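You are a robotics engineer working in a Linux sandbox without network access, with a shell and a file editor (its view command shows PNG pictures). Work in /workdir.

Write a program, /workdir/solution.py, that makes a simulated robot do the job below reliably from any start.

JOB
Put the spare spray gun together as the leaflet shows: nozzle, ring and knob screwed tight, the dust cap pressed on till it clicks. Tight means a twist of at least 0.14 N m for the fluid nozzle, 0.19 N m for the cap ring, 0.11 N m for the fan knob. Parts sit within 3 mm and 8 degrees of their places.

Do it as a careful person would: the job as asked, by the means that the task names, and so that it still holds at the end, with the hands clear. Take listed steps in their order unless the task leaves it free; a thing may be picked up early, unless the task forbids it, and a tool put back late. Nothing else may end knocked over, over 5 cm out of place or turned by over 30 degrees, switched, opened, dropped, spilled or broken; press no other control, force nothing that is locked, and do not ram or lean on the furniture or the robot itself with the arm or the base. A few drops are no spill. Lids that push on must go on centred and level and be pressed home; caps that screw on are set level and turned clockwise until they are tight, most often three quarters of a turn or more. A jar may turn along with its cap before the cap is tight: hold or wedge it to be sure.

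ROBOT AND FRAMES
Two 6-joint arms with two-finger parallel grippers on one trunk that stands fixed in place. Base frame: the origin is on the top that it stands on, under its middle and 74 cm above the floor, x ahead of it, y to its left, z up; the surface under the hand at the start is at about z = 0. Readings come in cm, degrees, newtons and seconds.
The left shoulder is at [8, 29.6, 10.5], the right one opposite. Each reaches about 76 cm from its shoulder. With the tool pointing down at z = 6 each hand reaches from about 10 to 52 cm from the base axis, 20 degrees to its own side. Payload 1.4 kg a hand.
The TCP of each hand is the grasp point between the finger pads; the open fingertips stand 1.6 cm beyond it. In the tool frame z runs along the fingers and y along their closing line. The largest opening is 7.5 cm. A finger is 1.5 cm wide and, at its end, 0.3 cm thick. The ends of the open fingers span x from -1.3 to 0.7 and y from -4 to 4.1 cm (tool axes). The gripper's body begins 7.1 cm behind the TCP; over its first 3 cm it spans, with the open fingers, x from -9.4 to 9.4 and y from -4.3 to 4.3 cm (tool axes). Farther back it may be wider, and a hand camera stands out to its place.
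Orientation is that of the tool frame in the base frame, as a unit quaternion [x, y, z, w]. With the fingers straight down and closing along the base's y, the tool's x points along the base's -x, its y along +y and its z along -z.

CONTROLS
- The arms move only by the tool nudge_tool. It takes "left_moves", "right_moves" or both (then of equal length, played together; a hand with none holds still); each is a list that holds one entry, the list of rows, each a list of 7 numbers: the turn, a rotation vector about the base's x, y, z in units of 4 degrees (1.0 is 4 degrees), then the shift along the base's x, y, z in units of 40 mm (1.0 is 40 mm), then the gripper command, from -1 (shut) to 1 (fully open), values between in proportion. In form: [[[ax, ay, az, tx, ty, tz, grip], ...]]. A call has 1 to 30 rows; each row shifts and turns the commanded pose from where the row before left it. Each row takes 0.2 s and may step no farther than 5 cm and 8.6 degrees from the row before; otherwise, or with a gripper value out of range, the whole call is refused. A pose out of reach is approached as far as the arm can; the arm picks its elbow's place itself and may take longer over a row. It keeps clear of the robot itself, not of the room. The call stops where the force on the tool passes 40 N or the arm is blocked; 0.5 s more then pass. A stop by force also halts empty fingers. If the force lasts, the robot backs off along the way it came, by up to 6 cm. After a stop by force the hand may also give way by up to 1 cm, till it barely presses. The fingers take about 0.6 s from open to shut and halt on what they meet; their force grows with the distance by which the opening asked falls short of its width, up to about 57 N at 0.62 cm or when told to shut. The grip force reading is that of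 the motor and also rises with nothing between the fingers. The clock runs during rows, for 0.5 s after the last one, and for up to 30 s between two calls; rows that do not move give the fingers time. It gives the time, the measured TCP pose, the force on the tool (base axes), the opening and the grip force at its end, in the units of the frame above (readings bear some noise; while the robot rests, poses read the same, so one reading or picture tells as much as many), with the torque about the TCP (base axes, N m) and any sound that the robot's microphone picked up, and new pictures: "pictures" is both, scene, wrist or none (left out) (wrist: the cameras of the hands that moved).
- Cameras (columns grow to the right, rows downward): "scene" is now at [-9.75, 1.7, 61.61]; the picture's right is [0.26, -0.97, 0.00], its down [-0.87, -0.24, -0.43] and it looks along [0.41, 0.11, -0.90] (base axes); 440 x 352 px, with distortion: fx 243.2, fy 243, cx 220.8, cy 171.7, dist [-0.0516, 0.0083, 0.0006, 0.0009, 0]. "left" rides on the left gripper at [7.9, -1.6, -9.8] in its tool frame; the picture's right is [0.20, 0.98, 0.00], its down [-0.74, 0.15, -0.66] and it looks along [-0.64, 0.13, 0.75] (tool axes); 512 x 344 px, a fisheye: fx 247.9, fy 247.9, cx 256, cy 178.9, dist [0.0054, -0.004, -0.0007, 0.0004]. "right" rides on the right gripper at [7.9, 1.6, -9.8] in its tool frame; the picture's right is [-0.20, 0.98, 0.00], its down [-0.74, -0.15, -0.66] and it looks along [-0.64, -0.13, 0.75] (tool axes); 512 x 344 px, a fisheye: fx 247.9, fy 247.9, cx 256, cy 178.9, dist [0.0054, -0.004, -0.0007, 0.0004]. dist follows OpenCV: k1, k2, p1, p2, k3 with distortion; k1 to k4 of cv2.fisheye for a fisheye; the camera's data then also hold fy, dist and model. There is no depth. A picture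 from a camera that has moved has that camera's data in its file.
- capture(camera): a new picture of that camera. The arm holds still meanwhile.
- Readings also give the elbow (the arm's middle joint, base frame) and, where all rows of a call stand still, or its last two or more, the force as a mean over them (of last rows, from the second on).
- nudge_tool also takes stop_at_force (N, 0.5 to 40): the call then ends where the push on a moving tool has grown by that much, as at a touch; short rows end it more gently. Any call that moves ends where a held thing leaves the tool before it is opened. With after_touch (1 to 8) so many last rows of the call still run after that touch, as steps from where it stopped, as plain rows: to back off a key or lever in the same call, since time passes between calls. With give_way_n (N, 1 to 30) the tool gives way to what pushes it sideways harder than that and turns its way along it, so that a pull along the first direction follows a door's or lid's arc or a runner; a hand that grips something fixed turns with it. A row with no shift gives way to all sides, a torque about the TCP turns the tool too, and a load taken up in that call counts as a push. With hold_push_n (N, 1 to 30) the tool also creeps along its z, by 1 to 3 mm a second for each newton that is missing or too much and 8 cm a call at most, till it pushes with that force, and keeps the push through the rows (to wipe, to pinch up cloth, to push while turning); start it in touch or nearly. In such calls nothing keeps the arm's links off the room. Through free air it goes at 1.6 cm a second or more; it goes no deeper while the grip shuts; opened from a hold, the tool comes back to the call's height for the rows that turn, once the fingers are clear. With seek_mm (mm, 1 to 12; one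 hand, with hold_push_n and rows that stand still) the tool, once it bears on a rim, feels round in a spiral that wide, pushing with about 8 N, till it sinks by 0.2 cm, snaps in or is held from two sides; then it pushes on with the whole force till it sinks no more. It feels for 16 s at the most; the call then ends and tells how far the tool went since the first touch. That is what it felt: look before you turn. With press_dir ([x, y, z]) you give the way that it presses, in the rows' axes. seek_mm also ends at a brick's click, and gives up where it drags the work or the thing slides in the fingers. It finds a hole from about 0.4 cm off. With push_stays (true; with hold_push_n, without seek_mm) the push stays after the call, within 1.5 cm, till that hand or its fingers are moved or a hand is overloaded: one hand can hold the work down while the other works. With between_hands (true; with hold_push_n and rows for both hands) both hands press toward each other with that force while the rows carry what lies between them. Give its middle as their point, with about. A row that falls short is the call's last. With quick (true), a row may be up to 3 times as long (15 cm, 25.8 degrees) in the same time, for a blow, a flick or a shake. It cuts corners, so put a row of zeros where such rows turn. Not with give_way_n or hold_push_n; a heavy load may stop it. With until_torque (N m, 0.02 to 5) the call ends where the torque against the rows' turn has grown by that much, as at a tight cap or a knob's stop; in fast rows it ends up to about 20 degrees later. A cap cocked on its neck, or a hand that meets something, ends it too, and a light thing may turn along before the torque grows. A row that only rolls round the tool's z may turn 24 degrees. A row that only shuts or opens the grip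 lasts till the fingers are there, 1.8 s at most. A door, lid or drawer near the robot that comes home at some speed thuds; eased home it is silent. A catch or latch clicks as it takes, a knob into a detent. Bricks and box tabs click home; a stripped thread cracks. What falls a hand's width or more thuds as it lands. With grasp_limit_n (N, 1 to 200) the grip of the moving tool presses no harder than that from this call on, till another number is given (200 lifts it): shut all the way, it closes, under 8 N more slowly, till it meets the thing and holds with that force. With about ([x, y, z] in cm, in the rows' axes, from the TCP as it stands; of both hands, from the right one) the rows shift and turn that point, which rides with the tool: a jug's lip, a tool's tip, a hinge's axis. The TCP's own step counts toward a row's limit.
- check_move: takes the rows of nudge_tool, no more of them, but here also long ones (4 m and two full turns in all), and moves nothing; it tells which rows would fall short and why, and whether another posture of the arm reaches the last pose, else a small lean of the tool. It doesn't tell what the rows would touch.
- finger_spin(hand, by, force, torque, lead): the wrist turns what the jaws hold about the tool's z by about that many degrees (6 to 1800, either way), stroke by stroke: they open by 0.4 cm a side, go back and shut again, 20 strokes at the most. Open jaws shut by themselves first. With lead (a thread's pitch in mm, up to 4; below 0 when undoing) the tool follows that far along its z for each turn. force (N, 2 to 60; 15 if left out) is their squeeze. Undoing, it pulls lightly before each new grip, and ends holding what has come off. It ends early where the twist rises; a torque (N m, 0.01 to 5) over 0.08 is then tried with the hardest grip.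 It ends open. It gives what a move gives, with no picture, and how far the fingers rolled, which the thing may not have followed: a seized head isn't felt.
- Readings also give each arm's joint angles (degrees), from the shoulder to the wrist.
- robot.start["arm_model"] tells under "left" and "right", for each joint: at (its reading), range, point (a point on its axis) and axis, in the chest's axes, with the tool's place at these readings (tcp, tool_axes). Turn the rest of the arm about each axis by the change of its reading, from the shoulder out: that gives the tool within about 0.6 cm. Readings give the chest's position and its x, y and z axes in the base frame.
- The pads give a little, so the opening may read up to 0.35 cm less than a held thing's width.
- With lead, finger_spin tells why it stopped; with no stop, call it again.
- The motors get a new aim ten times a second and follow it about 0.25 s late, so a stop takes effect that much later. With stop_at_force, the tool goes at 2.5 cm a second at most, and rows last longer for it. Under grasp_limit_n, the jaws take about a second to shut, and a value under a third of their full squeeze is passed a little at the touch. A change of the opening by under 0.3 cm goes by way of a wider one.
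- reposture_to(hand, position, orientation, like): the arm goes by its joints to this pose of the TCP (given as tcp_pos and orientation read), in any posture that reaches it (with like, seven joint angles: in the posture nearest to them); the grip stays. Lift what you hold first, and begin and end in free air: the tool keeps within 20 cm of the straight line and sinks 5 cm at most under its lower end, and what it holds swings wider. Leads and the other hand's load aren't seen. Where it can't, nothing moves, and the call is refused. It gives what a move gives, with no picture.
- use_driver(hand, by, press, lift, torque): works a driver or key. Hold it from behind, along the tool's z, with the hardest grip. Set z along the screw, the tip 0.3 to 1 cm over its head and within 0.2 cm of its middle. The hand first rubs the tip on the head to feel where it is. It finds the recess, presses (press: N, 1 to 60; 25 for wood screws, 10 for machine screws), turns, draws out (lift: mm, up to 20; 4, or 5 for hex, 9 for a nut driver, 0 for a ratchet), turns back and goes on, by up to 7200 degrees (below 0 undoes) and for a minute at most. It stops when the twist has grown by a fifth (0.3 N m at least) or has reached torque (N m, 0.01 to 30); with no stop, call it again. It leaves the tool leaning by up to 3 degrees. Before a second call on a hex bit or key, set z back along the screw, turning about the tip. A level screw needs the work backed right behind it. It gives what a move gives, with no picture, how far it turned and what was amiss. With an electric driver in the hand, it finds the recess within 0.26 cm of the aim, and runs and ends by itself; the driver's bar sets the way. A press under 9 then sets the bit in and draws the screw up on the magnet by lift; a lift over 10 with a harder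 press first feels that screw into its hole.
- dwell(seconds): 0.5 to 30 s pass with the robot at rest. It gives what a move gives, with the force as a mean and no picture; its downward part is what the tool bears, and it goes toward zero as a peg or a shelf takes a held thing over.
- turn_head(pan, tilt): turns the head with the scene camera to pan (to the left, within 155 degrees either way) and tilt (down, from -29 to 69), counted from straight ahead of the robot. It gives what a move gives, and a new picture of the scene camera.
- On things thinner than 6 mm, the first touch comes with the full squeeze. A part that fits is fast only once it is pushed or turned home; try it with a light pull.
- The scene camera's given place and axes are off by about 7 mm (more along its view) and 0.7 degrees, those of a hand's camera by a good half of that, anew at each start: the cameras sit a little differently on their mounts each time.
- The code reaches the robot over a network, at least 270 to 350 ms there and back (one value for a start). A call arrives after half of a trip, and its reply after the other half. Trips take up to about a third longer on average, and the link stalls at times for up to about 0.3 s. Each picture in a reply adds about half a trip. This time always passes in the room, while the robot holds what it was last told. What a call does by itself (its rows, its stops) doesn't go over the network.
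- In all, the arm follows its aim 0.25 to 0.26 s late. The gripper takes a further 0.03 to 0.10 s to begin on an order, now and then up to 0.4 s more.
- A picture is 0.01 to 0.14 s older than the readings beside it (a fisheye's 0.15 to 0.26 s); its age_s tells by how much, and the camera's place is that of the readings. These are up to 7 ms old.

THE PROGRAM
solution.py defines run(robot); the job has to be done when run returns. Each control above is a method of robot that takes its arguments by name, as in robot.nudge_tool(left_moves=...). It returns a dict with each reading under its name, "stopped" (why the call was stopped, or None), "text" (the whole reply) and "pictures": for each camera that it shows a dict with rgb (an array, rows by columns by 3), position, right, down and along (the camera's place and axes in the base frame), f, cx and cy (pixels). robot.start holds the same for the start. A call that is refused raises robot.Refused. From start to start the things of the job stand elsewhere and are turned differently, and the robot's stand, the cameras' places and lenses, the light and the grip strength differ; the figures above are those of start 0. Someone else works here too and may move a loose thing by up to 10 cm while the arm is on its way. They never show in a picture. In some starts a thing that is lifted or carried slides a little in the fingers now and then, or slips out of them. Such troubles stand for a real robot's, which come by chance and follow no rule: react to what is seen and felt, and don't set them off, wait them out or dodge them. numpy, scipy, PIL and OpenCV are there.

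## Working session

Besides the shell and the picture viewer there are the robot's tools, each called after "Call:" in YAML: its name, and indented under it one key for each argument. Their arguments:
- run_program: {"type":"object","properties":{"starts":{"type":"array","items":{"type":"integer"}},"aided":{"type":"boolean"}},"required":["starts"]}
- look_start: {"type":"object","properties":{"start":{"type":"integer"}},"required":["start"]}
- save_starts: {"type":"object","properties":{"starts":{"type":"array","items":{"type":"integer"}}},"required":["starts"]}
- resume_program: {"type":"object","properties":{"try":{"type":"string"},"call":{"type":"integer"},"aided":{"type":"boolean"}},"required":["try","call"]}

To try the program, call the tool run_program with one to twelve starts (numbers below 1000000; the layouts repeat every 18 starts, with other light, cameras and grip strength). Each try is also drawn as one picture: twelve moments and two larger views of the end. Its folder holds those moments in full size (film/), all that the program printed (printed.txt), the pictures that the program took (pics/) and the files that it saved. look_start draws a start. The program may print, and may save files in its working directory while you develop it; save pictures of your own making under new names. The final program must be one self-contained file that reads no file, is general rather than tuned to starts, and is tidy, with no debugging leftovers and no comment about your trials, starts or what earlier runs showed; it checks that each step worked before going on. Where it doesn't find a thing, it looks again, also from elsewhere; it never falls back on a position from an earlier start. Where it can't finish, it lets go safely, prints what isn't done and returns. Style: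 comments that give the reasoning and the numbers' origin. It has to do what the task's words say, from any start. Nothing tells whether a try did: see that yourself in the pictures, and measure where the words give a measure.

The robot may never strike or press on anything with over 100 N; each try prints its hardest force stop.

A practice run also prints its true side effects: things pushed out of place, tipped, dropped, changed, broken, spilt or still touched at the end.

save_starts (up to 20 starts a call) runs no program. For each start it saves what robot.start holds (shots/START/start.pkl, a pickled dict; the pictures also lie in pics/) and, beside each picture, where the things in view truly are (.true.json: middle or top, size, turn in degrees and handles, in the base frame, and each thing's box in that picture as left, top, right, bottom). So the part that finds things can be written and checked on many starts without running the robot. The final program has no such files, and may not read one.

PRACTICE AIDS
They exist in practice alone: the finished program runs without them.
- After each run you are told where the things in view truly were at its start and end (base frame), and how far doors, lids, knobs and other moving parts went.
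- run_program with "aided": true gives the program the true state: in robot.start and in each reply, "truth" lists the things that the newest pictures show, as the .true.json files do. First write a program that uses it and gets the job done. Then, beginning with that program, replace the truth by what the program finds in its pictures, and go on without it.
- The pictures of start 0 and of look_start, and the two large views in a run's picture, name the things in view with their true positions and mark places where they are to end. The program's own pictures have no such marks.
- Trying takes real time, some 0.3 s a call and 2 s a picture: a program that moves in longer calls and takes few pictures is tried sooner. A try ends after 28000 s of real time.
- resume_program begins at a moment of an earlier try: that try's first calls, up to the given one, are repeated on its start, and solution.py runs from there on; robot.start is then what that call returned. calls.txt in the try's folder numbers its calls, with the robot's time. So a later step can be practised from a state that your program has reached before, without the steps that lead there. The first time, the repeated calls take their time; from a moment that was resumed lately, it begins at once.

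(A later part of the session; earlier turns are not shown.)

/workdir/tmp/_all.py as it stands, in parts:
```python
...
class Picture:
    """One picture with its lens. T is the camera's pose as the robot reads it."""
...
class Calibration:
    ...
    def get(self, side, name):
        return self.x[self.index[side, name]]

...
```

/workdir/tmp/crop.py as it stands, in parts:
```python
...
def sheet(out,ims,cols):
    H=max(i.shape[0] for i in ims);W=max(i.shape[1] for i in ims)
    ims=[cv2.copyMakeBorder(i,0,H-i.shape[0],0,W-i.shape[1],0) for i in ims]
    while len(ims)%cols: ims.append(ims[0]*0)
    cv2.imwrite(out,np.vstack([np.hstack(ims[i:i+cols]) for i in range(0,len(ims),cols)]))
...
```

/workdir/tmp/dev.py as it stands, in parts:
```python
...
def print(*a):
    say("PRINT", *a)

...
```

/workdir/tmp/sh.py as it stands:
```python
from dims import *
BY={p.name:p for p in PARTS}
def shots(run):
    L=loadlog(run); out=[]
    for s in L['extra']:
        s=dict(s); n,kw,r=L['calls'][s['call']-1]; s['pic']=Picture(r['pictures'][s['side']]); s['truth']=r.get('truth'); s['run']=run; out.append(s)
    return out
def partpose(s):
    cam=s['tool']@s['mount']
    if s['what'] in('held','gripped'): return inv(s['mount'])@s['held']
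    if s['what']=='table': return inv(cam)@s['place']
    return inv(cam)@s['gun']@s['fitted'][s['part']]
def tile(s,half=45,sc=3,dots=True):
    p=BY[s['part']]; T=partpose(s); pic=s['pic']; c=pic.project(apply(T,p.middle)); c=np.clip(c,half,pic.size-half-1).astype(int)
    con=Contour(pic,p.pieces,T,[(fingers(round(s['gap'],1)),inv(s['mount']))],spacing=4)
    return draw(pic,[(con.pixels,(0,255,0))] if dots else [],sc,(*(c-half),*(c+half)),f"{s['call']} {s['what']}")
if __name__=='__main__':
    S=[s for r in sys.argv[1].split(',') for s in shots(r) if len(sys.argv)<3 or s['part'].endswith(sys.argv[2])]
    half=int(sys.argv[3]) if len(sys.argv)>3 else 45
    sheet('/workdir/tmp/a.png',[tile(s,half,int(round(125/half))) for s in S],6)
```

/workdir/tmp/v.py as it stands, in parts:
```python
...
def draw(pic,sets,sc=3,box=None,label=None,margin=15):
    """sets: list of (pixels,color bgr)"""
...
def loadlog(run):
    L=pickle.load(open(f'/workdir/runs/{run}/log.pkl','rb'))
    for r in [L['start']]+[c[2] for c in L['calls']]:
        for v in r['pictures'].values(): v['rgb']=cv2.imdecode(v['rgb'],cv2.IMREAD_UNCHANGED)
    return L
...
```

```bash
cd /workdir; for s in 0 3 7 8 11 14; do echo "== $s"; grep -h "RESULT\|PRINT\|Traceback" runs/021_start$s/dbg.txt | cut -c1-190; done
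```

```text
== 0
[29 64s] PRINT the air baffle slipped out of the fingers
[54 113s] RESULT air baffle True 59s [38.57 39.65  3.17] foot 2.77 lean 1 yaw 0 TRUE [37.5, 39.7, 3.1] foot 2.7 yaw -130.0 tilt 179
[74 162s] PRINT the nozzle seal slipped out of the fingers
[98 207s] RESULT nozzle seal True 53s [31.91 53.87  2.26] foot 2.07 lean 17 yaw -1 TRUE [30.5, 53.5, 2.2] foot 2.0 yaw 123.0 tilt 3
[105 230s] PRINT the fluid nozzle is not where it was seen
[114 252s] PRINT the fluid nozzle is not where it was seen
[147 320s] PRINT the fluid nozzle slipped out of the fingers
[176 394s] RESULT fluid nozzle True 84s [39.86 31.81  6.08] foot 4.97 lean 1 yaw 40 TRUE [17.8, 4.8, 0.8] foot -0.9 yaw -164.0 tilt 118
[198 449s] PRINT the air cap slipped out of the fingers
[283 672s] RESULT air cap True 236s [ 20.1  -16.13   5.93] foot 4.13 lean 0 yaw 106 TRUE [19.3, -16.1, 5.7] foot 3.9 yaw 107.0 tilt 0
[303 716s] PRINT the cap ring slipped out of the fingers
[328 774s] RESULT cap ring True 65s [ 38.04 -14.03   4.46] foot 3.05 lean 2 yaw 0 TRUE [37.3, -14.0, 4.2] foot 2.7 yaw 115.0 tilt 2
[351 830s] PRINT the dust cap slipped out of the fingers
[402 960s] RESULT dust cap True 142s [ 19.74 -15.71   5.73] foot 4.01 lean 1 yaw 0 TRUE [19.0, -15.6, 5.4] foot 3.6 yaw 170.0 tilt 1
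[421 1006s] PRINT the fan knob slipped out of the fingers
[434 1048s] PRINT the fan knob lies otherwise than it seemed
[435 1050s] PRINT the fan knob seems to lie where no hand can grip it
[446 1092s] PRINT the fan knob lies otherwise than it seemed
[447 1094s] PRINT the fan knob seems to lie where no hand can grip it
[457 1123s] PRINT the fan knob is not where it seemed to lie
[482 1195s] PRINT the left arm stopped in row 7 (left hand): the force on the tool passed its limit at 45 N (the readings are from after the stop); the commanded pose is now the measured one
[484 1200s] PRINT the left arm stopped in row 12 (left hand): the force on the tool passed its limit at 40 N (the readings are from after the stop); the commanded pose is now the measured on
[504 1243s] RESULT fan knob True 250s [40.13 32.    5.69] foot 4.58 lean 0 yaw -96 TRUE [39.0, 31.7, 5.7] foot 4.6 yaw 6.0 tilt 0
== 3
[30 63s] PRINT the air baffle slipped out of the fingers
[53 106s] RESULT air baffle True 51s [13.23 -2.19  7.2 ] foot 6.80 lean 1 yaw -0 TRUE [12.4, -2.5, 7.0] foot 6.6 yaw -29.0 tilt 0
[74 159s] PRINT the nozzle seal slipped out of the fingers
[98 210s] RESULT nozzle seal True 59s [ 10.79 -11.33   3.05] foot 2.85 lean 2 yaw 0 TRUE [10.1, -11.8, 2.9] foot 2.6 yaw -88.0 tilt 177
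[120 265s] PRINT the fluid nozzle slipped out of the fingers
[146 324s] RESULT fluid nozzle True 69s [18.91  7.01  5.66] foot 4.55 lean 2 yaw 37 TRUE [18.0, 6.6, 5.5] foot 4.4 yaw -144.0 tilt 1
[168 384s] PRINT the air cap slipped out of the fingers
[255 622s] RESULT air cap True 250s [12.86 12.05  5.8 ] foot 4.00 lean 1 yaw 22 TRUE [13.0, 11.5, 5.6] foot 3.8 yaw 20.0 tilt 1
[274 668s] PRINT the cap ring slipped out of the fingers
[300 732s] RESULT cap ring True 75s [ 20.6  -24.28   6.12] foot 4.71 lean 1 yaw -0 TRUE [20.1, -24.7, 6.0] foot 4.5 yaw -164.0 tilt 1
[323 788s] PRINT the dust cap slipped out of the fingers
[371 897s] RESULT dust cap True 118s [ 23.72 -31.53   7.05] foot 5.32 lean 1 yaw 0 TRUE [23.1, -31.8, 6.9] foot 5.1 yaw -113.0 tilt 1
[392 955s] PRINT the fan knob slipped out of the fingers
[416 1020s] RESULT fan knob True 80s [  4.71 -14.76   5.79] foot 5.83 lean 92 yaw -48 TRUE [4.6, -15.1, 5.8] foot 4.2 yaw -139.0 tilt 90
== 7
[30 64s] PRINT the air baffle slipped out of the fingers
[55 112s] RESULT air baffle True 57s [30.17 23.23  4.88] foot 4.48 lean 1 yaw 0 TRUE [28.9, 23.3, 4.8] foot 4.4 yaw 151.0 tilt 179
[74 157s] PRINT the nozzle seal slipped out of the fingers
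[98 207s] RESULT nozzle seal True 59s [42.95 29.79  2.52] foot 2.32 lean 1 yaw -0 TRUE [41.5, 30.1, 2.3] foot 2.1 yaw 149.0 tilt 2
[120 255s] PRINT the fluid nozzle slipped out of the fingers
[148 323s] RESULT fluid nozzle True 78s [44.21 31.51  4.39] foot 3.28 lean 2 yaw 12 TRUE [31.3, 23.8, 1.0] foot 0.0 yaw 124.0 tilt 90
[181 406s] PRINT the air cap slipped out of the fingers
[206 460s] RESULT air cap True 65s [ 37.07 -24.36   6.36] foot 4.56 lean 1 yaw 104 TRUE [36.1, -24.2, 6.3] foot 4.5 yaw -75.0 tilt 1
[225 505s] PRINT the right arm stopped in row 7 (right hand): the held thing left the tool; the commanded pose is now the measured one
[226 505s] RESULT cap ring True 3s [ 26.46 -18.79   7.88] foot 6.50 lean 12 yaw -8 TRUE [25.2, -20.1, 1.4] foot 0.0 yaw 83.0 tilt 0
[227 515s] PRINT the cap ring slipped out of the fingers
[241 544s] PRINT the dust cap slipped out of the fingers
[266 601s] RESULT dust cap True 69s [ 19.53 -14.34   6.79] foot 6.78 lean 90 yaw 34 TRUE [18.7, -14.2, 6.6] foot 4.8 yaw -99.0 tilt 89
[285 648s] PRINT the fan knob slipped out of the fingers
[353 821s] RESULT fan knob True 184s [ 28.02 -36.55   5.7 ] foot 4.59 lean 1 yaw -0 TRUE [27.2, -36.2, 5.7] foot 4.6 yaw -89.0 tilt 0
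== 8
[30 67s] PRINT the air baffle slipped out of the fingers
[55 119s] RESULT air baffle True 61s [25.1  30.52  2.82] foot 2.42 lean 1 yaw -1 TRUE [26.3, 30.4, 2.6] foot 2.2 yaw -82.0 tilt 178
[74 161s] PRINT the nozzle seal slipped out of the fingers
[95 205s] RESULT nozzle seal True 52s [12.77 14.08  4.03] foot 3.83 lean 3 yaw -1 TRUE [23.7, 23.2, 2.0] foot 1.8 yaw -71.0 tilt 0
[116 259s] PRINT the fluid nozzle slipped out of the fingers
[191 457s] RESULT fluid nozzle True 209s [39.71 24.25  5.54] foot 4.43 lean 1 yaw 28 TRUE [11.2, 12.0, 1.1] foot 0.0 yaw 57.0 tilt 0
[211 505s] PRINT the air cap slipped out of the fingers
[236 562s] RESULT air cap True 69s [41.85  6.27  5.66] foot 3.86 lean 1 yaw 35 TRUE [38.1, 6.9, 1.8] foot 0.0 yaw 170.0 tilt 0
[259 620s] PRINT the cap ring slipped out of the fingers
[283 666s] RESULT cap ring True 60s [36.52  4.3   5.27] foot 3.86 lean 2 yaw 0 TRUE [33.8, -15.4, 1.4] foot 0.0 yaw 92.0 tilt 0
[305 715s] PRINT the dust cap slipped out of the fingers
[328 755s] RESULT dust cap True 50s [15.39 17.73  6.81] foot 5.09 lean 1 yaw -0 TRUE [11.5, -3.8, 1.7] foot 0.0 yaw 8.0 tilt 0
[348 802s] PRINT the fan knob slipped out of the fingers
[381 897s] RESULT fan knob True 105s [ 20.79 -23.79   5.63] foot 5.12 lean 63 yaw 50 TRUE [24.7, -13.9, 1.1] foot 0.0 yaw -108.0 tilt 0
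== 11
[27 61s] PRINT the air baffle slipped out of the fingers
[52 114s] RESULT air baffle True 61s [38.17 15.52  3.54] foot 3.14 lean 3 yaw -0 TRUE [38.1, 15.4, 3.5] foot 2.9 yaw -162.0 tilt 177
[74 160s] PRINT the nozzle seal slipped out of the fingers
[98 208s] RESULT nozzle seal True 56s [34.7   1.77  2.61] foot 2.41 lean 3 yaw -0 TRUE [34.9, 1.9, 2.4] foot 2.1 yaw 21.0 tilt 2
[119 267s] PRINT the fluid nozzle slipped out of the fingers
[167 402s] PRINT the fluid nozzle is not where it was seen
[194 473s] RESULT fluid nozzle True 219s [38.83 36.19  3.64] foot 2.54 lean 4 yaw 25 TRUE [27.7, -35.9, 1.0] foot 0.0 yaw 37.0 tilt 90
[214 526s] PRINT the air cap slipped out of the fingers
[259 641s] RESULT air cap True 127s [40.12 32.48  6.14] foot 4.34 lean 1 yaw 148 TRUE [40.3, 31.8, 6.1] foot 4.2 yaw -33.0 tilt 1
[281 693s] PRINT the cap ring slipped out of the fingers
[303 734s] RESULT cap ring True 55s [ 36.06 -18.29   6.01] foot 4.60 lean 2 yaw -0 TRUE [35.8, -18.3, 5.9] foot 4.4 yaw -142.0 tilt 1
[338 814s] PRINT the dust cap slipped out of the fingers
[407 968s] RESULT dust cap True 166s [ 40.22 -36.23   6.42] foot 4.69 lean 1 yaw -0 TRUE [40.0, -36.1, 6.2] foot 4.4 yaw -143.0 tilt 0
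[429 1014s] PRINT the fan knob slipped out of the fingers
[465 1110s] PRINT the fan knob is not where it seemed to lie
[488 1167s] RESULT fan knob True 164s [ 24.2  -30.97   6.05] foot 5.55 lean 63 yaw -76 TRUE [24.3, -30.9, 6.1] foot 4.1 yaw -20.0 tilt 62
== 14
[29 69s] PRINT the air baffle slipped out of the fingers
[54 119s] RESULT air baffle True 59s [28.19 32.54  4.3 ] foot 3.90 lean 1 yaw 0 TRUE [27.7, 32.6, 4.3] foot 3.8 yaw 167.0 tilt 179
[74 164s] PRINT the nozzle seal slipped out of the fingers
[86 201s] PRINT the left arm fell short
[122 277s] RESULT nozzle seal True 122s [12.78  3.76  3.38] foot 3.18 lean 0 yaw -1 TRUE [12.5, 4.2, 3.2] foot 3.0 yaw -136.0 tilt 1
[143 326s] PRINT the fluid nozzle slipped out of the fingers
[177 420s] RESULT fluid nozzle True 108s [34.55  5.    5.28] foot 4.17 lean 1 yaw 10 TRUE [34.3, 5.4, 5.1] foot 3.9 yaw 10.0 tilt 1
[197 466s] PRINT the air cap slipped out of the fingers
[222 525s] RESULT air cap True 69s [ 17.9  -18.77   5.13] foot 3.33 lean 1 yaw 34 TRUE [17.7, -18.4, 4.8] foot 3.0 yaw -148.0 tilt 2
[243 579s] PRINT the cap ring slipped out of the fingers
[310 748s] RESULT cap ring True 181s [16.53 -8.23  5.39] foot 3.98 lean 1 yaw 0 TRUE [16.3, -7.9, 5.2] foot 3.7 yaw 7.0 tilt 1
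[333 802s] PRINT the dust cap slipped out of the fingers
[345 837s] PRINT the dust cap is not where it was seen
[365 905s] PRINT the dust cap is not where it was seen
[380 951s] PRINT the dust cap is not where it was seen
[396 996s] PRINT the dust cap is not where it was seen
[413 1047s] PRINT the dust cap is not where it was seen
[431 1103s] PRINT the dust cap is not where it was seen
[449 1158s] PRINT the dust cap is not where it was seen
[525 1357s] RESULT dust cap True 566s [35.83  4.14  5.77] foot 4.04 lean 1 yaw 0 TRUE [35.5, 4.3, 5.6] foot 3.8 yaw 57.0 tilt 1
[546 1407s] PRINT the fan knob slipped out of the fingers
[570 1458s] RESULT fan knob True 61s [30.12 30.29  6.02] foot 5.53 lean 64 yaw 41 TRUE [29.8, 30.2, 6.1] foot 4.2 yaw -62.0 tilt 62
```

```bash
cd /workdir; cat tmp/d.sh; tmp/d.sh 021_start0 98 200 190; echo; tmp/d.sh 021_start0 420 505 200
```

```text
#!/bin/bash
# d.sh run from to  (call numbers)
awk -v a=$2 -v b=$3 '{n=substr($1,2)+0} n>=a && n<=b' /workdir/runs/$1/dbg.txt | sed 's/  */ /g; s/\[ /[/g; s/ \]/]/g; s/fwd,side,z //; s/ centre.*//; s/stopped //' | cut -c1-${4:-190}
[98 207s] RESULT nozzle seal True 53s [31.91 53.87 2.26] foot 2.07 lean 17 yaw -1 TRUE [30.5, 53.5, 2.2] foot 2.0 yaw 123.0 tilt 3
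[98 207s] put down nozzle seal
[98 207s] plan nozzle seal 0.99 left heading -79 pitch 20 [16. 4. 0.2] foot 0.00 lean 0 yaw -96
[98 207s] plan nozzle seal 0.88 left heading 72 pitch 25 [20. 28. 0.2] foot 0.00 lean 0 yaw -135
[98 207s] plan nozzle seal 0.99 left heading 13 pitch 20 [40. 32. 0.2] foot 0.00 lean 0 yaw -44
[98 207s] plan nozzle seal 0.99 left heading -65 pitch 20 [16. -8. 0.2] foot 0.00 lean 0 yaw -123
[98 207s] plan nozzle seal 0.93 left heading -91 pitch 20 [20. 20. 0.2] foot 0.00 lean 0 yaw -133
[98 207s] plan nozzle seal 0.94 left heading 78 pitch 20 [20. 36. 0.2] foot 0.00 lean 0 yaw -94
[103 225s] at [40. 32. 0.2] foot 0.00 lean 0 yaw -44
[103 225s] plan fluid nozzle 0.96 left heading 76 pitch 25 [32.4 53.53 1.11] foot 0.00 lean 0 yaw -14
[103 225s] take fluid nozzle
[105 230s] look 0.01 [31.69 55.81 1.12] foot 0.02 lean 0 yaw -11 TRUE [39.0, 17.0, 1.1] foot 0.0 yaw -32.0 tilt 0
[105 230s] PRINT the fluid nozzle is not where it was seen
[106 233s] search fluid nozzle
[112 245s] found [39.25 32.28 1.05] foot -0.05 lean 0 yaw 13 0.66 TRUE [39.0, 17.0, 1.1] foot 0.0 yaw -32.0 tilt 0
[112 245s] plan fluid nozzle 0.22 left heading -17 pitch 25 [39.25 32.28 1.05] foot -0.05 lean 0 yaw 13
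[112 245s] take fluid nozzle
[114 252s] look 0.52 [39.27 32.21 0.99] foot -0.12 lean 0 yaw 20 TRUE [39.0, 17.0, 1.1] foot 0.0 yaw -32.0 tilt 0
[114 252s] PRINT the fluid nozzle is not where it was seen
[115 254s] plan fluid nozzle 0.00013 left heading 57 pitch -15 [39.99 16.6 1.09] foot -0.02 lean 0 yaw 27
[115 254s] take fluid nozzle
[117 261s] look 0.93 [39.53 16.52 0.99] foot -0.12 lean 0 yaw 22 TRUE [39.0, 17.0, 1.1] foot 0.0 yaw -32.0 tilt 0
[119 263s] look 0.91 [39.59 16.67 0.68] foot -0.43 lean 0 yaw 22 TRUE [39.0, 17.0, 1.1] foot 0.0 yaw -32.0 tilt 0
[121 265s] look 0.85 [39.63 16.67 1.1] foot -0.01 lean 0 yaw 26 TRUE [39.0, 17.0, 1.1] foot 0.0 yaw -32.0 tilt 0
[125 272s] shut 1.82 30 F [0. 0. 0.6]
[128 276s] load True change [-0. 0.09 -0.56 -1.32 2.46 0.05] 1.82 TRUE [39.7, 16.8, 5.1] foot 4.0 yaw -32.0 tilt 1
[128 276s] put down fluid nozzle
[128 276s] plan fluid nozzle 0.91 left heading -79 pitch 20 [16. 4. 1.11] foot 0.00 lean 0 yaw -109
[128 276s] plan fluid nozzle 0.86 left heading -98 pitch 25 [20. 28. 1.11] foot 0.00 lean 0 yaw -8
[128 276s] plan fluid nozzle 0.97 left heading -95 pitch 25 [16. -8. 1.11] foot 0.00 lean 0 yaw -5
[128 276s] plan fluid nozzle 0.87 left heading 44 pitch 25 [20. 20. 1.11] foot 0.00 lean 0 yaw -106
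[128 276s] plan fluid nozzle 0.85 left heading -67 pitch 25 [20. 36. 1.11] foot 0.00 lean 0 yaw 23
[128 276s] plan fluid nozzle 0.93 left heading -77 pitch 20 [12. 4. 1.11] foot 0.00 lean 0 yaw -107
[133 294s] at [12. 4. 1.11] foot 0.00 lean 0 yaw -107
[133 294s] plan fluid nozzle 0.95 left heading -77 pitch 20 [12. 4. 1.11] foot 0.00 lean 0 yaw -107
[133 294s] take fluid nozzle
[135 299s] look 0.78 [11.75 3.75 1.11] foot 0.00 lean 0 yaw 13 TRUE [11.4, 4.4, 1.1] foot 0.0 yaw -165.0 tilt 0
[137 302s] look 0.69 [11.89 3.7 1.06] foot -0.05 lean 0 yaw 14 TRUE [11.4, 4.4, 1.1] foot 0.0 yaw -165.0 tilt 0
[139 304s] look 0.35 [12.03 3.36 0.89] foot -0.21 lean 0 yaw 6 TRUE [11.4, 4.4, 1.1] foot 0.0 yaw -165.0 tilt 0
[140 307s] shut 1.82 30 F [-0.8 1.2 3.1]
[143 310s] load True change [0.02 0.23 0.15 0.98 0.19 0.01] 1.82 TRUE [11.6, 4.2, 5.6] foot 4.5 yaw -164.0 tilt 0
[147 320s] DROPPED fluid nozzle 6 55 55 [18.04 5.84 6.08]
[147 320s] PRINT the fluid nozzle slipped out of the fingers
[149 323s] search fluid nozzle
[155 345s] found [39.13 31.62 0.78] foot 1.32 lean 119 yaw 17 0.66 TRUE [17.8, 4.8, 0.8] foot -0.9 yaw -164.0 tilt 118
[155 345s] examine fluid nozzle
[162 368s] lies [39.67 31.77 1.] foot -0.10 lean 1 yaw 19 0.61 TRUE [17.8, 4.8, 0.8] foot -0.9 yaw -164.0 tilt 118
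[162 368s] plan fluid nozzle 0.11 left heading -11 pitch 20 [39.67 31.77 1.] foot -0.10 lean 1 yaw 19
[162 368s] take fluid nozzle
[164 379s] look 0.60 [39.22 31.86 1.16] foot 0.06 lean 1 yaw 41 TRUE [17.8, 4.8, 0.8] foot -0.9 yaw -164.0 tilt 118
[166 382s] look 0.48 [39.27 31.88 0.98] foot -0.13 lean 1 yaw 59 TRUE [17.8, 4.8, 0.8] foot -0.9 yaw -164.0 tilt 118
[168 384s] look 0.41 [39.28 31.9 0.81] foot -0.29 lean 1 yaw 54 TRUE [17.8, 4.8, 0.8] foot -0.9 yaw -164.0 tilt 118
[172 391s] shut 1.78 30 F [1.2 0.2 -0.8]
[175 394s] load False change [0. -0. -0. 0. -0. 0.] 1.78 TRUE [17.8, 4.8, 0.8] foot -0.9 yaw -164.0 tilt 118
[176 394s] RESULT fluid nozzle True 84s [39.86 31.81 6.08] foot 4.97 lean 1 yaw 40 TRUE [17.8, 4.8, 0.8] foot -0.9 yaw -164.0 tilt 118
[176 394s] put down fluid nozzle
[176 394s] plan fluid nozzle 0.89 left heading -129 pitch 25 [16. 4. 1.11] foot 0.00 lean 0 yaw -39
[176 394s] plan fluid nozzle 0.88 left heading -88 pitch 25 [20. 28. 1.11] foot 0.00 lean 0 yaw -58
[176 394s] plan fluid nozzle 0.98 left heading -75 pitch 25 [16. -8. 1.11] foot 0.00 lean 0 yaw -45
[176 394s] plan fluid nozzle 0.93 left heading -86 pitch 25 [20. 20. 1.11] foot 0.00 lean 0 yaw -56
[176 394s] plan fluid nozzle 0.84 left heading 63 pitch 20 [20. 36. 1.11] foot 0.00 lean 0 yaw 93
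[176 394s] plan fluid nozzle 0.93 left heading -137 pitch 25 [12. 4. 1.11] foot 0.00 lean 0 yaw -47
[181 415s] at [16. -8. 1.11] foot 0.00 lean 0 yaw -45
[181 415s] plan air cap 0.54 left heading -33 pitch 20 [13.54 15.35 1.64] foot -0.16 lean 0 yaw 65
[181 415s] take air cap
[183 421s] look 0.81 [13.69 15.36 1.74] foot -0.06 lean 0 yaw 63 TRUE [13.0, 15.7, 1.8] foot 0.0 yaw -116.0 tilt 0
[185 424s] look 0.58 [13.68 15.36 1.79] foot -0.01 lean 0 yaw 63 TRUE [13.0, 15.7, 1.8] foot 0.0 yaw -116.0 tilt 0
[187 426s] look 0.45 [13.62 15.37 1.86] foot 0.06 lean 0 yaw 65 TRUE [13.0, 15.7, 1.8] foot 0.0 yaw -116.0 tilt 0
[191 433s] shut 2.93 35 F [0.1 0.5 0.]
[194 436s] load True change [0.01 0.03 0.05 0.24 -0.01 0.5] 2.93 TRUE [13.1, 15.5, 6.7] foot 4.8 yaw -115.0 tilt 0
[198 449s] DROPPED air cap 8 55 139 [20.14 28.05 7.93]
[198 449s] PRINT the air cap slipped out of the fingers
[200 453s] search air cap

[421 1006s] DROPPED fan knob 8 55 55 [41.81 6.02 7.75]
[421 1006s] PRINT the fan knob slipped out of the fingers
[423 1009s] search fan knob
[425 1016s] found [42.02 8.42 1.09] foot 0.58 lean 62 yaw 88 0.86 TRUE [41.2, 8.4, 1.1] foot -0.6 yaw -175.0 tilt 62
[425 1016s] examine fan knob
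[431 1032s] lies [42.03 8.84 0.95] foot 0.43 lean 62 yaw 89 0.94 TRUE [41.2, 8.4, 1.1] foot -0.6 yaw -175.0 tilt 62
[431 1032s] plan fan knob 0.00093 left heading -91 pitch 30 [42.03 8.84 0.95] foot 0.43 lean 62 yaw 89
[431 1032s] take fan knob
[434 1048s] look 0.73 [42.19 8.08 0.89] foot 0.38 lean 62 yaw 146 TRUE [41.2, 8.4, 1.1] foot -0.6 yaw -175.0 tilt 62
[434 1048s] PRINT the fan knob lies otherwise than it seemed
[435 1050s] plan fan knob 0 left heading -214 pitch -40 [42.19 8.08 0.89] foot 0.38 lean 62 yaw 146
[435 1050s] PRINT the fan knob seems to lie where no hand can grip it
[436 1053s] search fan knob
[438 1057s] found [41.73 8.7 1.15] foot 0.63 lean 62 yaw 2 0.74 TRUE [41.2, 8.4, 1.1] foot -0.6 yaw -175.0 tilt 62
[438 1057s] examine fan knob
[444 1078s] lies [42.15 8.74 0.95] foot 0.43 lean 62 yaw 90 0.98 TRUE [41.2, 8.4, 1.1] foot -0.6 yaw -175.0 tilt 62
[444 1078s] plan fan knob 0.00092 left heading -90 pitch 30 [42.15 8.74 0.95] foot 0.43 lean 62 yaw 90
[444 1078s] take fan knob
[446 1092s] look 0.89 [42.33 8.04 0.77] foot 0.25 lean 62 yaw 150 TRUE [41.2, 8.4, 1.1] foot -0.6 yaw -175.0 tilt 62
[446 1092s] PRINT the fan knob lies otherwise than it seemed
[447 1094s] plan fan knob 0 left heading -210 pitch -40 [42.33 8.04 0.77] foot 0.25 lean 62 yaw 150
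[447 1094s] PRINT the fan knob seems to lie where no hand can grip it
[448 1097s] search fan knob
[450 1101s] found [18.09 -2.75 1.21] foot 1.21 lean 90 yaw -18 0.8 TRUE [41.2, 8.4, 1.1] foot -0.6 yaw -175.0 tilt 62
[450 1101s] examine fan knob
[457 1123s] PRINT the fan knob is not where it seemed to lie
[458 1130s] search fan knob
[460 1136s] found [42.11 8.6 1.13] foot 0.61 lean 62 yaw 87 0.85 TRUE [41.2, 8.4, 1.1] foot -0.6 yaw -175.0 tilt 62
[460 1136s] examine fan knob
[467 1157s] lies [42.1 8.99 0.86] foot 0.34 lean 62 yaw 90 0.94 TRUE [41.2, 8.4, 1.1] foot -0.6 yaw -175.0 tilt 62
[467 1157s] plan fan knob 0.00089 left heading -90 pitch 30 [42.1 8.99 0.86] foot 0.34 lean 62 yaw 90
[467 1157s] take fan knob
[470 1171s] look 0.79 [42.19 7.77 0.72] foot 0.19 lean 62 yaw 110 TRUE [41.2, 8.4, 1.1] foot -0.6 yaw -175.0 tilt 62
[472 1174s] look 0.76 [42.05 8.1 1.27] foot 0.74 lean 62 yaw 114 TRUE [41.2, 8.4, 1.1] foot -0.6 yaw -175.0 tilt 62
[474 1176s] look 0.67 [42.42 8.23 1.28] foot 0.75 lean 62 yaw 118 TRUE [41.6, 8.4, 1.1] foot -0.8 yaw -174.0 tilt 62
[478 1183s] shut 2.41 30 F [6.9 1.2 0.1]
[481 1186s] load True change [0.11 0.02 0.05 -0. -0.68 0.] 2.41 TRUE [40.6, 7.7, 1.4] foot -0.5 yaw -176.0 tilt 67
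[481 1186s] put down fan knob
[481 1186s] plan fan knob 0.86 left heading -93 pitch 20 [20. 28. 1.11] foot 0.00 lean 0 yaw -168
[481 1186s] plan fan knob 0.96 left heading -2 pitch 20 [40. 32. 1.11] foot 0.00 lean 0 yaw -96
[481 1186s] plan fan knob 0.81 left heading -51 pitch 20 [24. 8. 1.1] foot 0.00 lean 0 yaw 120
[481 1186s] plan fan knob 0.94 left heading 4 pitch 20 [36. 4. 1.11] foot 0.00 lean 0 yaw -130
[481 1186s] plan fan knob 0.93 left heading -86 pitch 20 [20. 20. 1.11] foot 0.00 lean 0 yaw -105
[481 1186s] plan fan knob 0.93 left heading 73 pitch 20 [20. 36. 1.11] foot 0.00 lean 0 yaw -86
[482 1195s] PRINT the left arm in row 7 (left hand): the force on the tool passed its limit at 45 N (the readings are from after the stop); the commanded pose is now the measured one
[484 1200s] PRINT the left arm in row 12 (left hand): the force on the tool passed its limit at 40 N (the readings are from after the stop); the commanded pose is now the measured one
[484 1200s] put down fan knob
[484 1200s] plan fan knob 0.85 left heading 72 pitch 25 [20. 28. 1.11] foot 0.00 lean 0 yaw -168
[484 1200s] plan fan knob 0.97 left heading -12 pitch 20 [40. 32. 1.11] foot 0.00 lean 0 yaw -96
[484 1200s] plan fan knob 0.81 left heading -61 pitch 25 [24. 8. 1.1] foot 0.00 lean 0 yaw 120
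[484 1200s] plan fan knob 0.92 left heading 9 pitch 20 [36. 4. 1.11] foot 0.00 lean 0 yaw -130
[484 1200s] plan fan knob 0.91 left heading -101 pitch 20 [20. 20. 1.11] foot 0.00 lean 0 yaw -105
[484 1200s] plan fan knob 0.91 left heading 63 pitch 20 [20. 36. 1.11] foot 0.00 lean 0 yaw -86
[490 1223s] at [40. 32. 1.11] foot 0.00 lean 0 yaw -96
[490 1223s] plan fan knob 0.96 left heading 3 pitch 25 [40. 32. 1.11] foot 0.00 lean 0 yaw -96
[490 1223s] take fan knob
[492 1228s] look 0.94 [41.22 31.92 1.08] foot -0.02 lean 0 yaw -96 TRUE [40.0, 31.7, 1.1] foot 0.0 yaw 6.0 tilt 0
[494 1230s] look 0.95 [41.17 31.94 1.08] foot -0.03 lean 0 yaw -96 TRUE [40.0, 31.7, 1.1] foot 0.0 yaw 6.0 tilt 0
[496 1233s] look 0.84 [41.11 32.08 1.13] foot 0.02 lean 0 yaw -96 TRUE [40.0, 31.7, 1.1] foot 0.0 yaw 6.0 tilt 0
[500 1240s] shut 2.3 30 F [2.3 0.4 -0.3]
[503 1243s] load True change [-0.02 0.03 -0.02 -0.14 -0.06 -0.] 2.3 TRUE [39.0, 31.7, 5.6] foot 4.6 yaw 6.0 tilt 0
[504 1243s] RESULT fan knob True 250s [40.13 32. 5.69] foot 4.58 lean 0 yaw -96 TRUE [39.0, 31.7, 5.7] foot 4.6 yaw 6.0 tilt 0
[504 1243s] put down fan knob
[504 1243s] plan fan knob 0.85 left heading 72 pitch 25 [20. 28. 1.11] foot 0.00 lean 0 yaw -28
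[504 1243s] plan fan knob 0.96 left heading -7 pitch 20 [40. 32. 1.11] foot 0.00 lean 0 yaw -97
[504 1243s] plan fan knob 0.84 left heading -66 pitch 15 [24. 8. 1.11] foot 0.00 lean 0 yaw -161
[504 1243s] plan fan knob 0.93 left heading -36 pitch 15 [36. 4. 1.11] foot 0.00 lean 0 yaw -91
[504 1243s] plan fan knob 0.92 left heading -86 pitch 25 [20. 20. 1.11] foot 0.00 lean 0 yaw 174
[504 1243s] plan fan knob 0.93 left heading 68 pitch 20 [20. 36. 1.11] foot 0.00 lean 0 yaw -17
```

```bash
cd /workdir/tmp; cat > k12.py <<'E'
from sh import *
tiles=[]
for s in (0,7,11,14):
    for x in shots(f'021_start{s}'):
        if x['part'] in('air baffle',) and x['what']=='table' and x['tool'][2,3]<6.5: tiles.append(tile(x,55,2,False))
sheet('a.png',tiles[:16],8)
E
python k12.py
```

```text
(no output)
```

View /workdir/tmp/a.png

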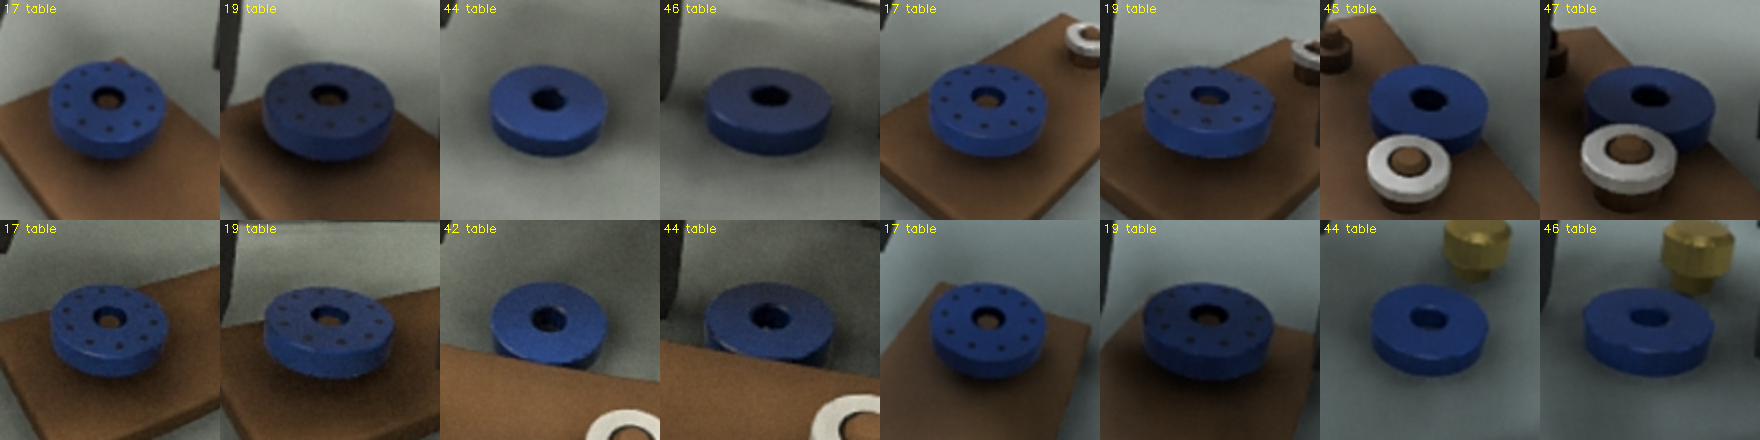

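```bash
cd /workdir/tmp; cat j4.py | head -30; python j4.py 021_start0 468 486 230; grep calibrated ../runs/021_start0/dbg.txt | cut -c1-200; cat > k12.py <<'E'
from sh import *
L=loadlog('021_start0'); tiles=[]
for c in (427,429,431,434,446,470,472,474,481):
    r=L['calls'][c-1][2]
    for k,v in r['pictures'].items(): tiles.append(draw(Picture(v),[],1,(0,0,512,344),str(c)))
sheet('a.png',tiles,3)
E
python k12.py
```

```text
from v import *
L=loadlog(sys.argv[1]); a,b=int(sys.argv[2]),int(sys.argv[3])
for i,(n,kw,r) in enumerate(L['calls']):
    if a<=i+1<=b and n!='capture':
        side=[k[:-6] for k in kw if k.endswith('_moves')]
        if not side: print(i+1,n); continue
        side=side[0]; rows=np.array(kw[side+'_moves'][0])
        t=r['text']; notes=[l for l in t.split('\n') if not any(l.startswith(k) for k in ('left_','right_','time_s','chest','head','truth'))]
        print(i+1,side[0],len(rows),'d',(rows[:,3:6].sum(0)*4).round(1),'p',r[side+'_tcp_pos'],'q',np.delete(r[side+'_joint angles'],2),' '.join(notes)[:int(sys.argv[4]) if len(sys.argv)>4 else 200])
468 l 30 d [-0.3  0.8 -0.5] p [41.83, 10.11, 7.13] q [ 23.7  24.8  86.6  56.8  64.2 -59.3] left joints allow a turn about the tool's z of: [50.0, -180.0]
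469 l 2 d [-0.5  0.2 -0.4] p [41.18, 10.37, 6.5] q [ 23.4  24.9  87.9  57.2  63.5 -60.2] left joints allow a turn about the tool's z of: [50.0, -190.0]
471 l 7 d [-0.  -1.9 -2. ] p [42.01, 9.11, 4.36] q [ 26.6  21.2  99.   37.6  72.2 -37.3] left joints allow a turn about the tool's z of: [80.0, -160.0]
473 l 4 d [-1.2 -0.1 -3. ] p [42.08, 9.07, 2.37] q [ 26.8  21.1 104.6  29.6  73.3 -33.9] left joints allow a turn about the tool's z of: [90.0, -150.0]
475 l 2 d [-1.4  0.1 -0.4] p [41.17, 8.69, 1.92] q [ 27.2  21.3 105.2  30.   72.  -32.3] left joints allow a turn about the tool's z of: [90.0, -150.0]
476 l 2 d [-0.4  0.2 -0.1] p [41.13, 8.69, 1.92] q [ 27.1  21.3 105.2  30.   71.9 -32.3] left joints allow a turn about the tool's z of: [90.0, -150.0]
477 l 2 d [-0.2  0.4 -0.1] p [41.12, 8.73, 1.89] q [ 27.2  21.3 105.2  30.1  72.1 -32.2] left joints allow a turn about the tool's z of: [90.0, -150.0]
478 l 2 d [0. 0. 0.] p [41.13, 8.74, 1.87] q [ 27.2  21.3 105.2  30.1  72.1 -32.2] left joints allow a turn about the tool's z of: [90.0, -150.0]
479 l 4 d [ 0.7 -0.3  2.1] p [41.05, 8.66, 2.06] q [ 27.1  21.3 104.8  30.7  71.5 -32.3] left joints allow a turn about the tool's z of: [90.0, -150.0]
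480 l 4 d [-0.  -0.   2.5] p [40.46, 8.28, 2.21] q [ 26.9  21.6 104.   32.5  68.7 -33.6] left joints allow a turn about the tool's z of: [90.0, -150.0]
482 l 30 d [ 6.6 18.3  8.3] p [41.11, 7.44, 4.25] q [ 20.2  23.2 101.9  31.9  50.4 -28. ] left joints allow a turn about the tool's z of: [90.0, -150.0] stops so far: 1, the hardest at 45 N stopped in row 7 (left hand): the force on the tool passed its limit at 45 N (the readings are from after the stop); the commanded
483 l 3 d [0. 0. 0.] p [40.64, 7.56, 3.75] q [ 20.9  23.2 102.4  32.5  51.9 -28.7] left joints allow a turn about the tool's z of: [90.0, -150.0] stops so far: 1, the hardest at 45 N
484 l 14 d [-1.   0.7  7.6] p [40.33, 7.39, 4.19] q [ 21.6  22.9 101.4  35.2  51.2 -35.6] left joints allow a turn about the tool's z of: [80.0, -160.0] stops so far: 2, the hardest at 45 N stopped in row 12 (left hand): the force on the tool passed its limit at 40 N (the readings are from after the stop); the commande
485 l 30 d [ 4.8 20.9  4.4] p [44.44, 28.52, 8.75] q [-14.1  29.1  84.8  64.   59.   36.9] left joints allow a turn about the tool's z of: [160.0, -80.0] stops so far: 2, the hardest at 45 N
486 l 12 d [-4.8  3.1 -2.9] p [39.92, 31.51, 6.02] q [-18.9  36.1  82.2  82.4  69.3  64.2] left joints allow a turn about the tool's z of: [190.0, -50.0] stops so far: 2, the hardest at 45 N
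[13 33s] calibrated left gun [31.35 18.54 -0.51] {'r cap': ([14.0, 15.0], 0.88), ' ring': ([39.0, -17.0], 0.88), 't cap': ([35.0, 3.0], 0.9), ' knob': ([26.0, 5.0], 0.88), 'affle': ([29.0, 42.0], 0.77
[243 577s] calibrated right gun [31.52 19.1  -0.11] {' ring': ([40.0, -16.0], 0.9), 't cap': ([35.0, 3.0], 0.9), ' knob': ([27.0, 5.0], 0.9), 'affle': ([28.0, -4.0], 1.0), ' seal': ([40.0, 32.0], 1.0)
```

View /workdir/tmp/a.png

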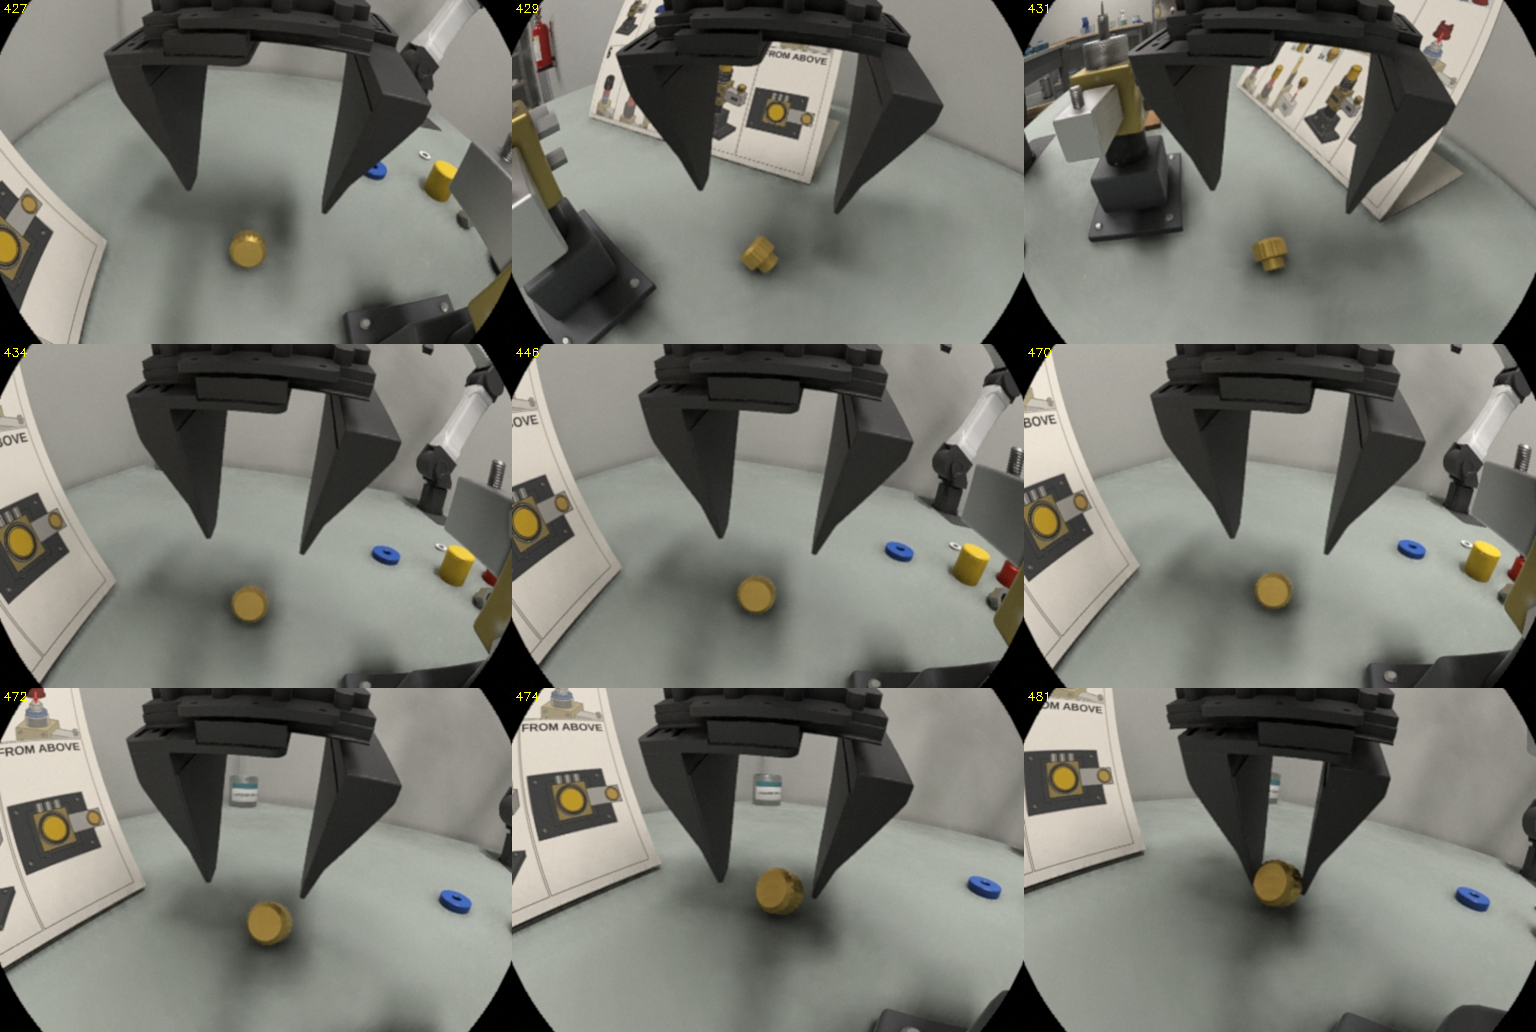

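```bash
cd /workdir/tmp; ./d.sh 021_start14 333 470 170 | grep -v "plan dust cap 0\.[0-9][0-9]* "| head -50; cat > k12.py <<'E'
from sh import *
for run in ('021_start3',):
    L=loadlog(run); last=None
    for i,(n,kw,r) in enumerate(L['calls']):
        t=r.get('truth') or []
        for y in (t['things'] if isinstance(t,dict) else t):
            if y['name']=='leaflet' and y['centre']!=last: print(i+1,y['centre'],y['yaw'],'prev seen',seen if last else 0); last=y['centre']
            if y['name']=='leaflet': seen=i+1
L=loadlog('021_start14'); tiles=[]
for c in (337,339,341,343,345,365):
    for cc in (c,c+1):
        r=L['calls'][cc-1][2]
        for k,v in r['pictures'].items(): tiles.append(draw(Picture(v),[],1,(0,0,*Picture(v).size.astype(int)),str(cc)))
sheet('a.png',tiles,3)
E
python k12.py
```

```text
[333 802s] DROPPED dust cap 8 55 151 [34.02 0.12 8.33]
[333 802s] PRINT the dust cap slipped out of the fingers
[335 805s] search dust cap
[337 809s] found [42.32 2.68 1.8] foot 3.53 lean 180 yaw 180 0.43 TRUE [42.1, 3.1, 1.7] foot 0.0 yaw -138.0 tilt 180
[337 809s] examine dust cap
[343 827s] lies [42.43 3.11 1.29] foot 3.02 lean 180 yaw -0 0.66 TRUE [42.1, 3.1, 1.7] foot 0.0 yaw -138.0 tilt 180
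[343 827s] take dust cap
[345 837s] look 0.41 [42.32 2.83 1.95] foot 3.68 lean 180 yaw -0 TRUE [42.1, 3.1, 1.7] foot 0.0 yaw -138.0 tilt 180
[345 837s] PRINT the dust cap is not where it was seen
[347 843s] search dust cap
[357 876s] found [42.24 2.69 1.9] foot 3.62 lean 179 yaw 180 0.77 TRUE [42.1, 3.1, 1.7] foot 0.0 yaw -138.0 tilt 180
[357 876s] examine dust cap
[363 895s] lies [42.45 2.89 1.93] foot 3.65 lean 178 yaw -0 0.73 TRUE [42.1, 3.1, 1.7] foot 0.0 yaw -138.0 tilt 180
[363 895s] take dust cap
[365 905s] look 0.36 [42.52 2.85 1.88] foot 3.61 lean 179 yaw -0 TRUE [42.1, 3.1, 1.7] foot 0.0 yaw -138.0 tilt 180
[365 905s] PRINT the dust cap is not where it was seen
[366 908s] search dust cap
[372 926s] found [42.26 2.75 1.93] foot 3.66 lean 179 yaw -180 0.88 TRUE [42.1, 3.1, 1.7] foot 0.0 yaw -138.0 tilt 180
[372 926s] examine dust cap
[378 941s] lies [42.46 3.12 1.25] foot 2.97 lean 180 yaw 0 0.66 TRUE [42.1, 3.1, 1.7] foot 0.0 yaw -138.0 tilt 180
[378 941s] take dust cap
[380 951s] look 0.42 [42.36 2.82 1.94] foot 3.67 lean 180 yaw -0 TRUE [42.1, 3.1, 1.7] foot 0.0 yaw -138.0 tilt 180
[380 951s] PRINT the dust cap is not where it was seen
[382 957s] search dust cap
[388 973s] found [42.57 2.99 1.34] foot -0.38 lean 0 yaw -0 0.83 TRUE [42.1, 3.1, 1.7] foot 0.0 yaw -138.0 tilt 180
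[388 973s] examine dust cap
[394 988s] lies [42.69 3.12 1.45] foot 3.18 lean 180 yaw 0 0.64 TRUE [42.1, 3.1, 1.7] foot 0.0 yaw -138.0 tilt 180
[394 988s] take dust cap
[396 996s] look 0.53 [42.48 2.65 1.9] foot 3.62 lean 180 yaw -0 TRUE [42.1, 3.1, 1.7] foot 0.0 yaw -138.0 tilt 180
[396 996s] PRINT the dust cap is not where it was seen
[398 1002s] search dust cap
[404 1018s] found [42.59 3. 1.37] foot -0.35 lean 0 yaw -0 0.84 TRUE [42.1, 3.1, 1.7] foot 0.0 yaw -138.0 tilt 180
[404 1018s] examine dust cap
[410 1032s] lies [42.57 3.35 1.38] foot 3.11 lean 180 yaw -0 0.64 TRUE [42.1, 3.1, 1.7] foot 0.0 yaw -138.0 tilt 180
[411 1040s] take dust cap
[413 1047s] look 0.33 [42.54 2.85 1.86] foot 3.59 lean 180 yaw -0 TRUE [42.1, 3.1, 1.7] foot 0.0 yaw -138.0 tilt 180
[413 1047s] PRINT the dust cap is not where it was seen
[414 1050s] search dust cap
[422 1073s] found [42.55 2.93 1.37] foot -0.35 lean 0 yaw -0 0.83 TRUE [42.1, 3.1, 1.7] foot 0.0 yaw -138.0 tilt 180
[422 1073s] examine dust cap
[428 1088s] lies [42.57 3.33 1.4] foot 3.13 lean 180 yaw -0 0.63 TRUE [42.1, 3.1, 1.7] foot 0.0 yaw -138.0 tilt 180
[429 1096s] take dust cap
[431 1103s] look 0.33 [42.6 2.85 1.84] foot 3.57 lean 179 yaw 0 TRUE [42.1, 3.1, 1.7] foot 0.0 yaw -138.0 tilt 180
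[431 1103s] PRINT the dust cap is not where it was seen
[432 1106s] search dust cap
[440 1129s] found [42.39 3.16 1.39] foot -0.34 lean 0 yaw -0 0.85 TRUE [42.1, 3.1, 1.7] foot 0.0 yaw -138.0 tilt 180
[440 1129s] examine dust cap
[446 1142s] lies [42.4 3.52 1.52] foot 3.25 lean 180 yaw -0 0.63 TRUE [42.1, 3.1, 1.7] foot 0.0 yaw -138.0 tilt 180
[447 1151s] take dust cap
[449 1158s] look 0.34 [42.55 2.87 1.83] foot 3.56 lean 180 yaw -0 TRUE [42.1, 3.1, 1.7] foot 0.0 yaw -138.0 tilt 180
1 [51.6, 1.2, 13.3] -41.0 prev seen 0
206 [52.4, 1.7, 13.3] -43.0 prev seen 196
```

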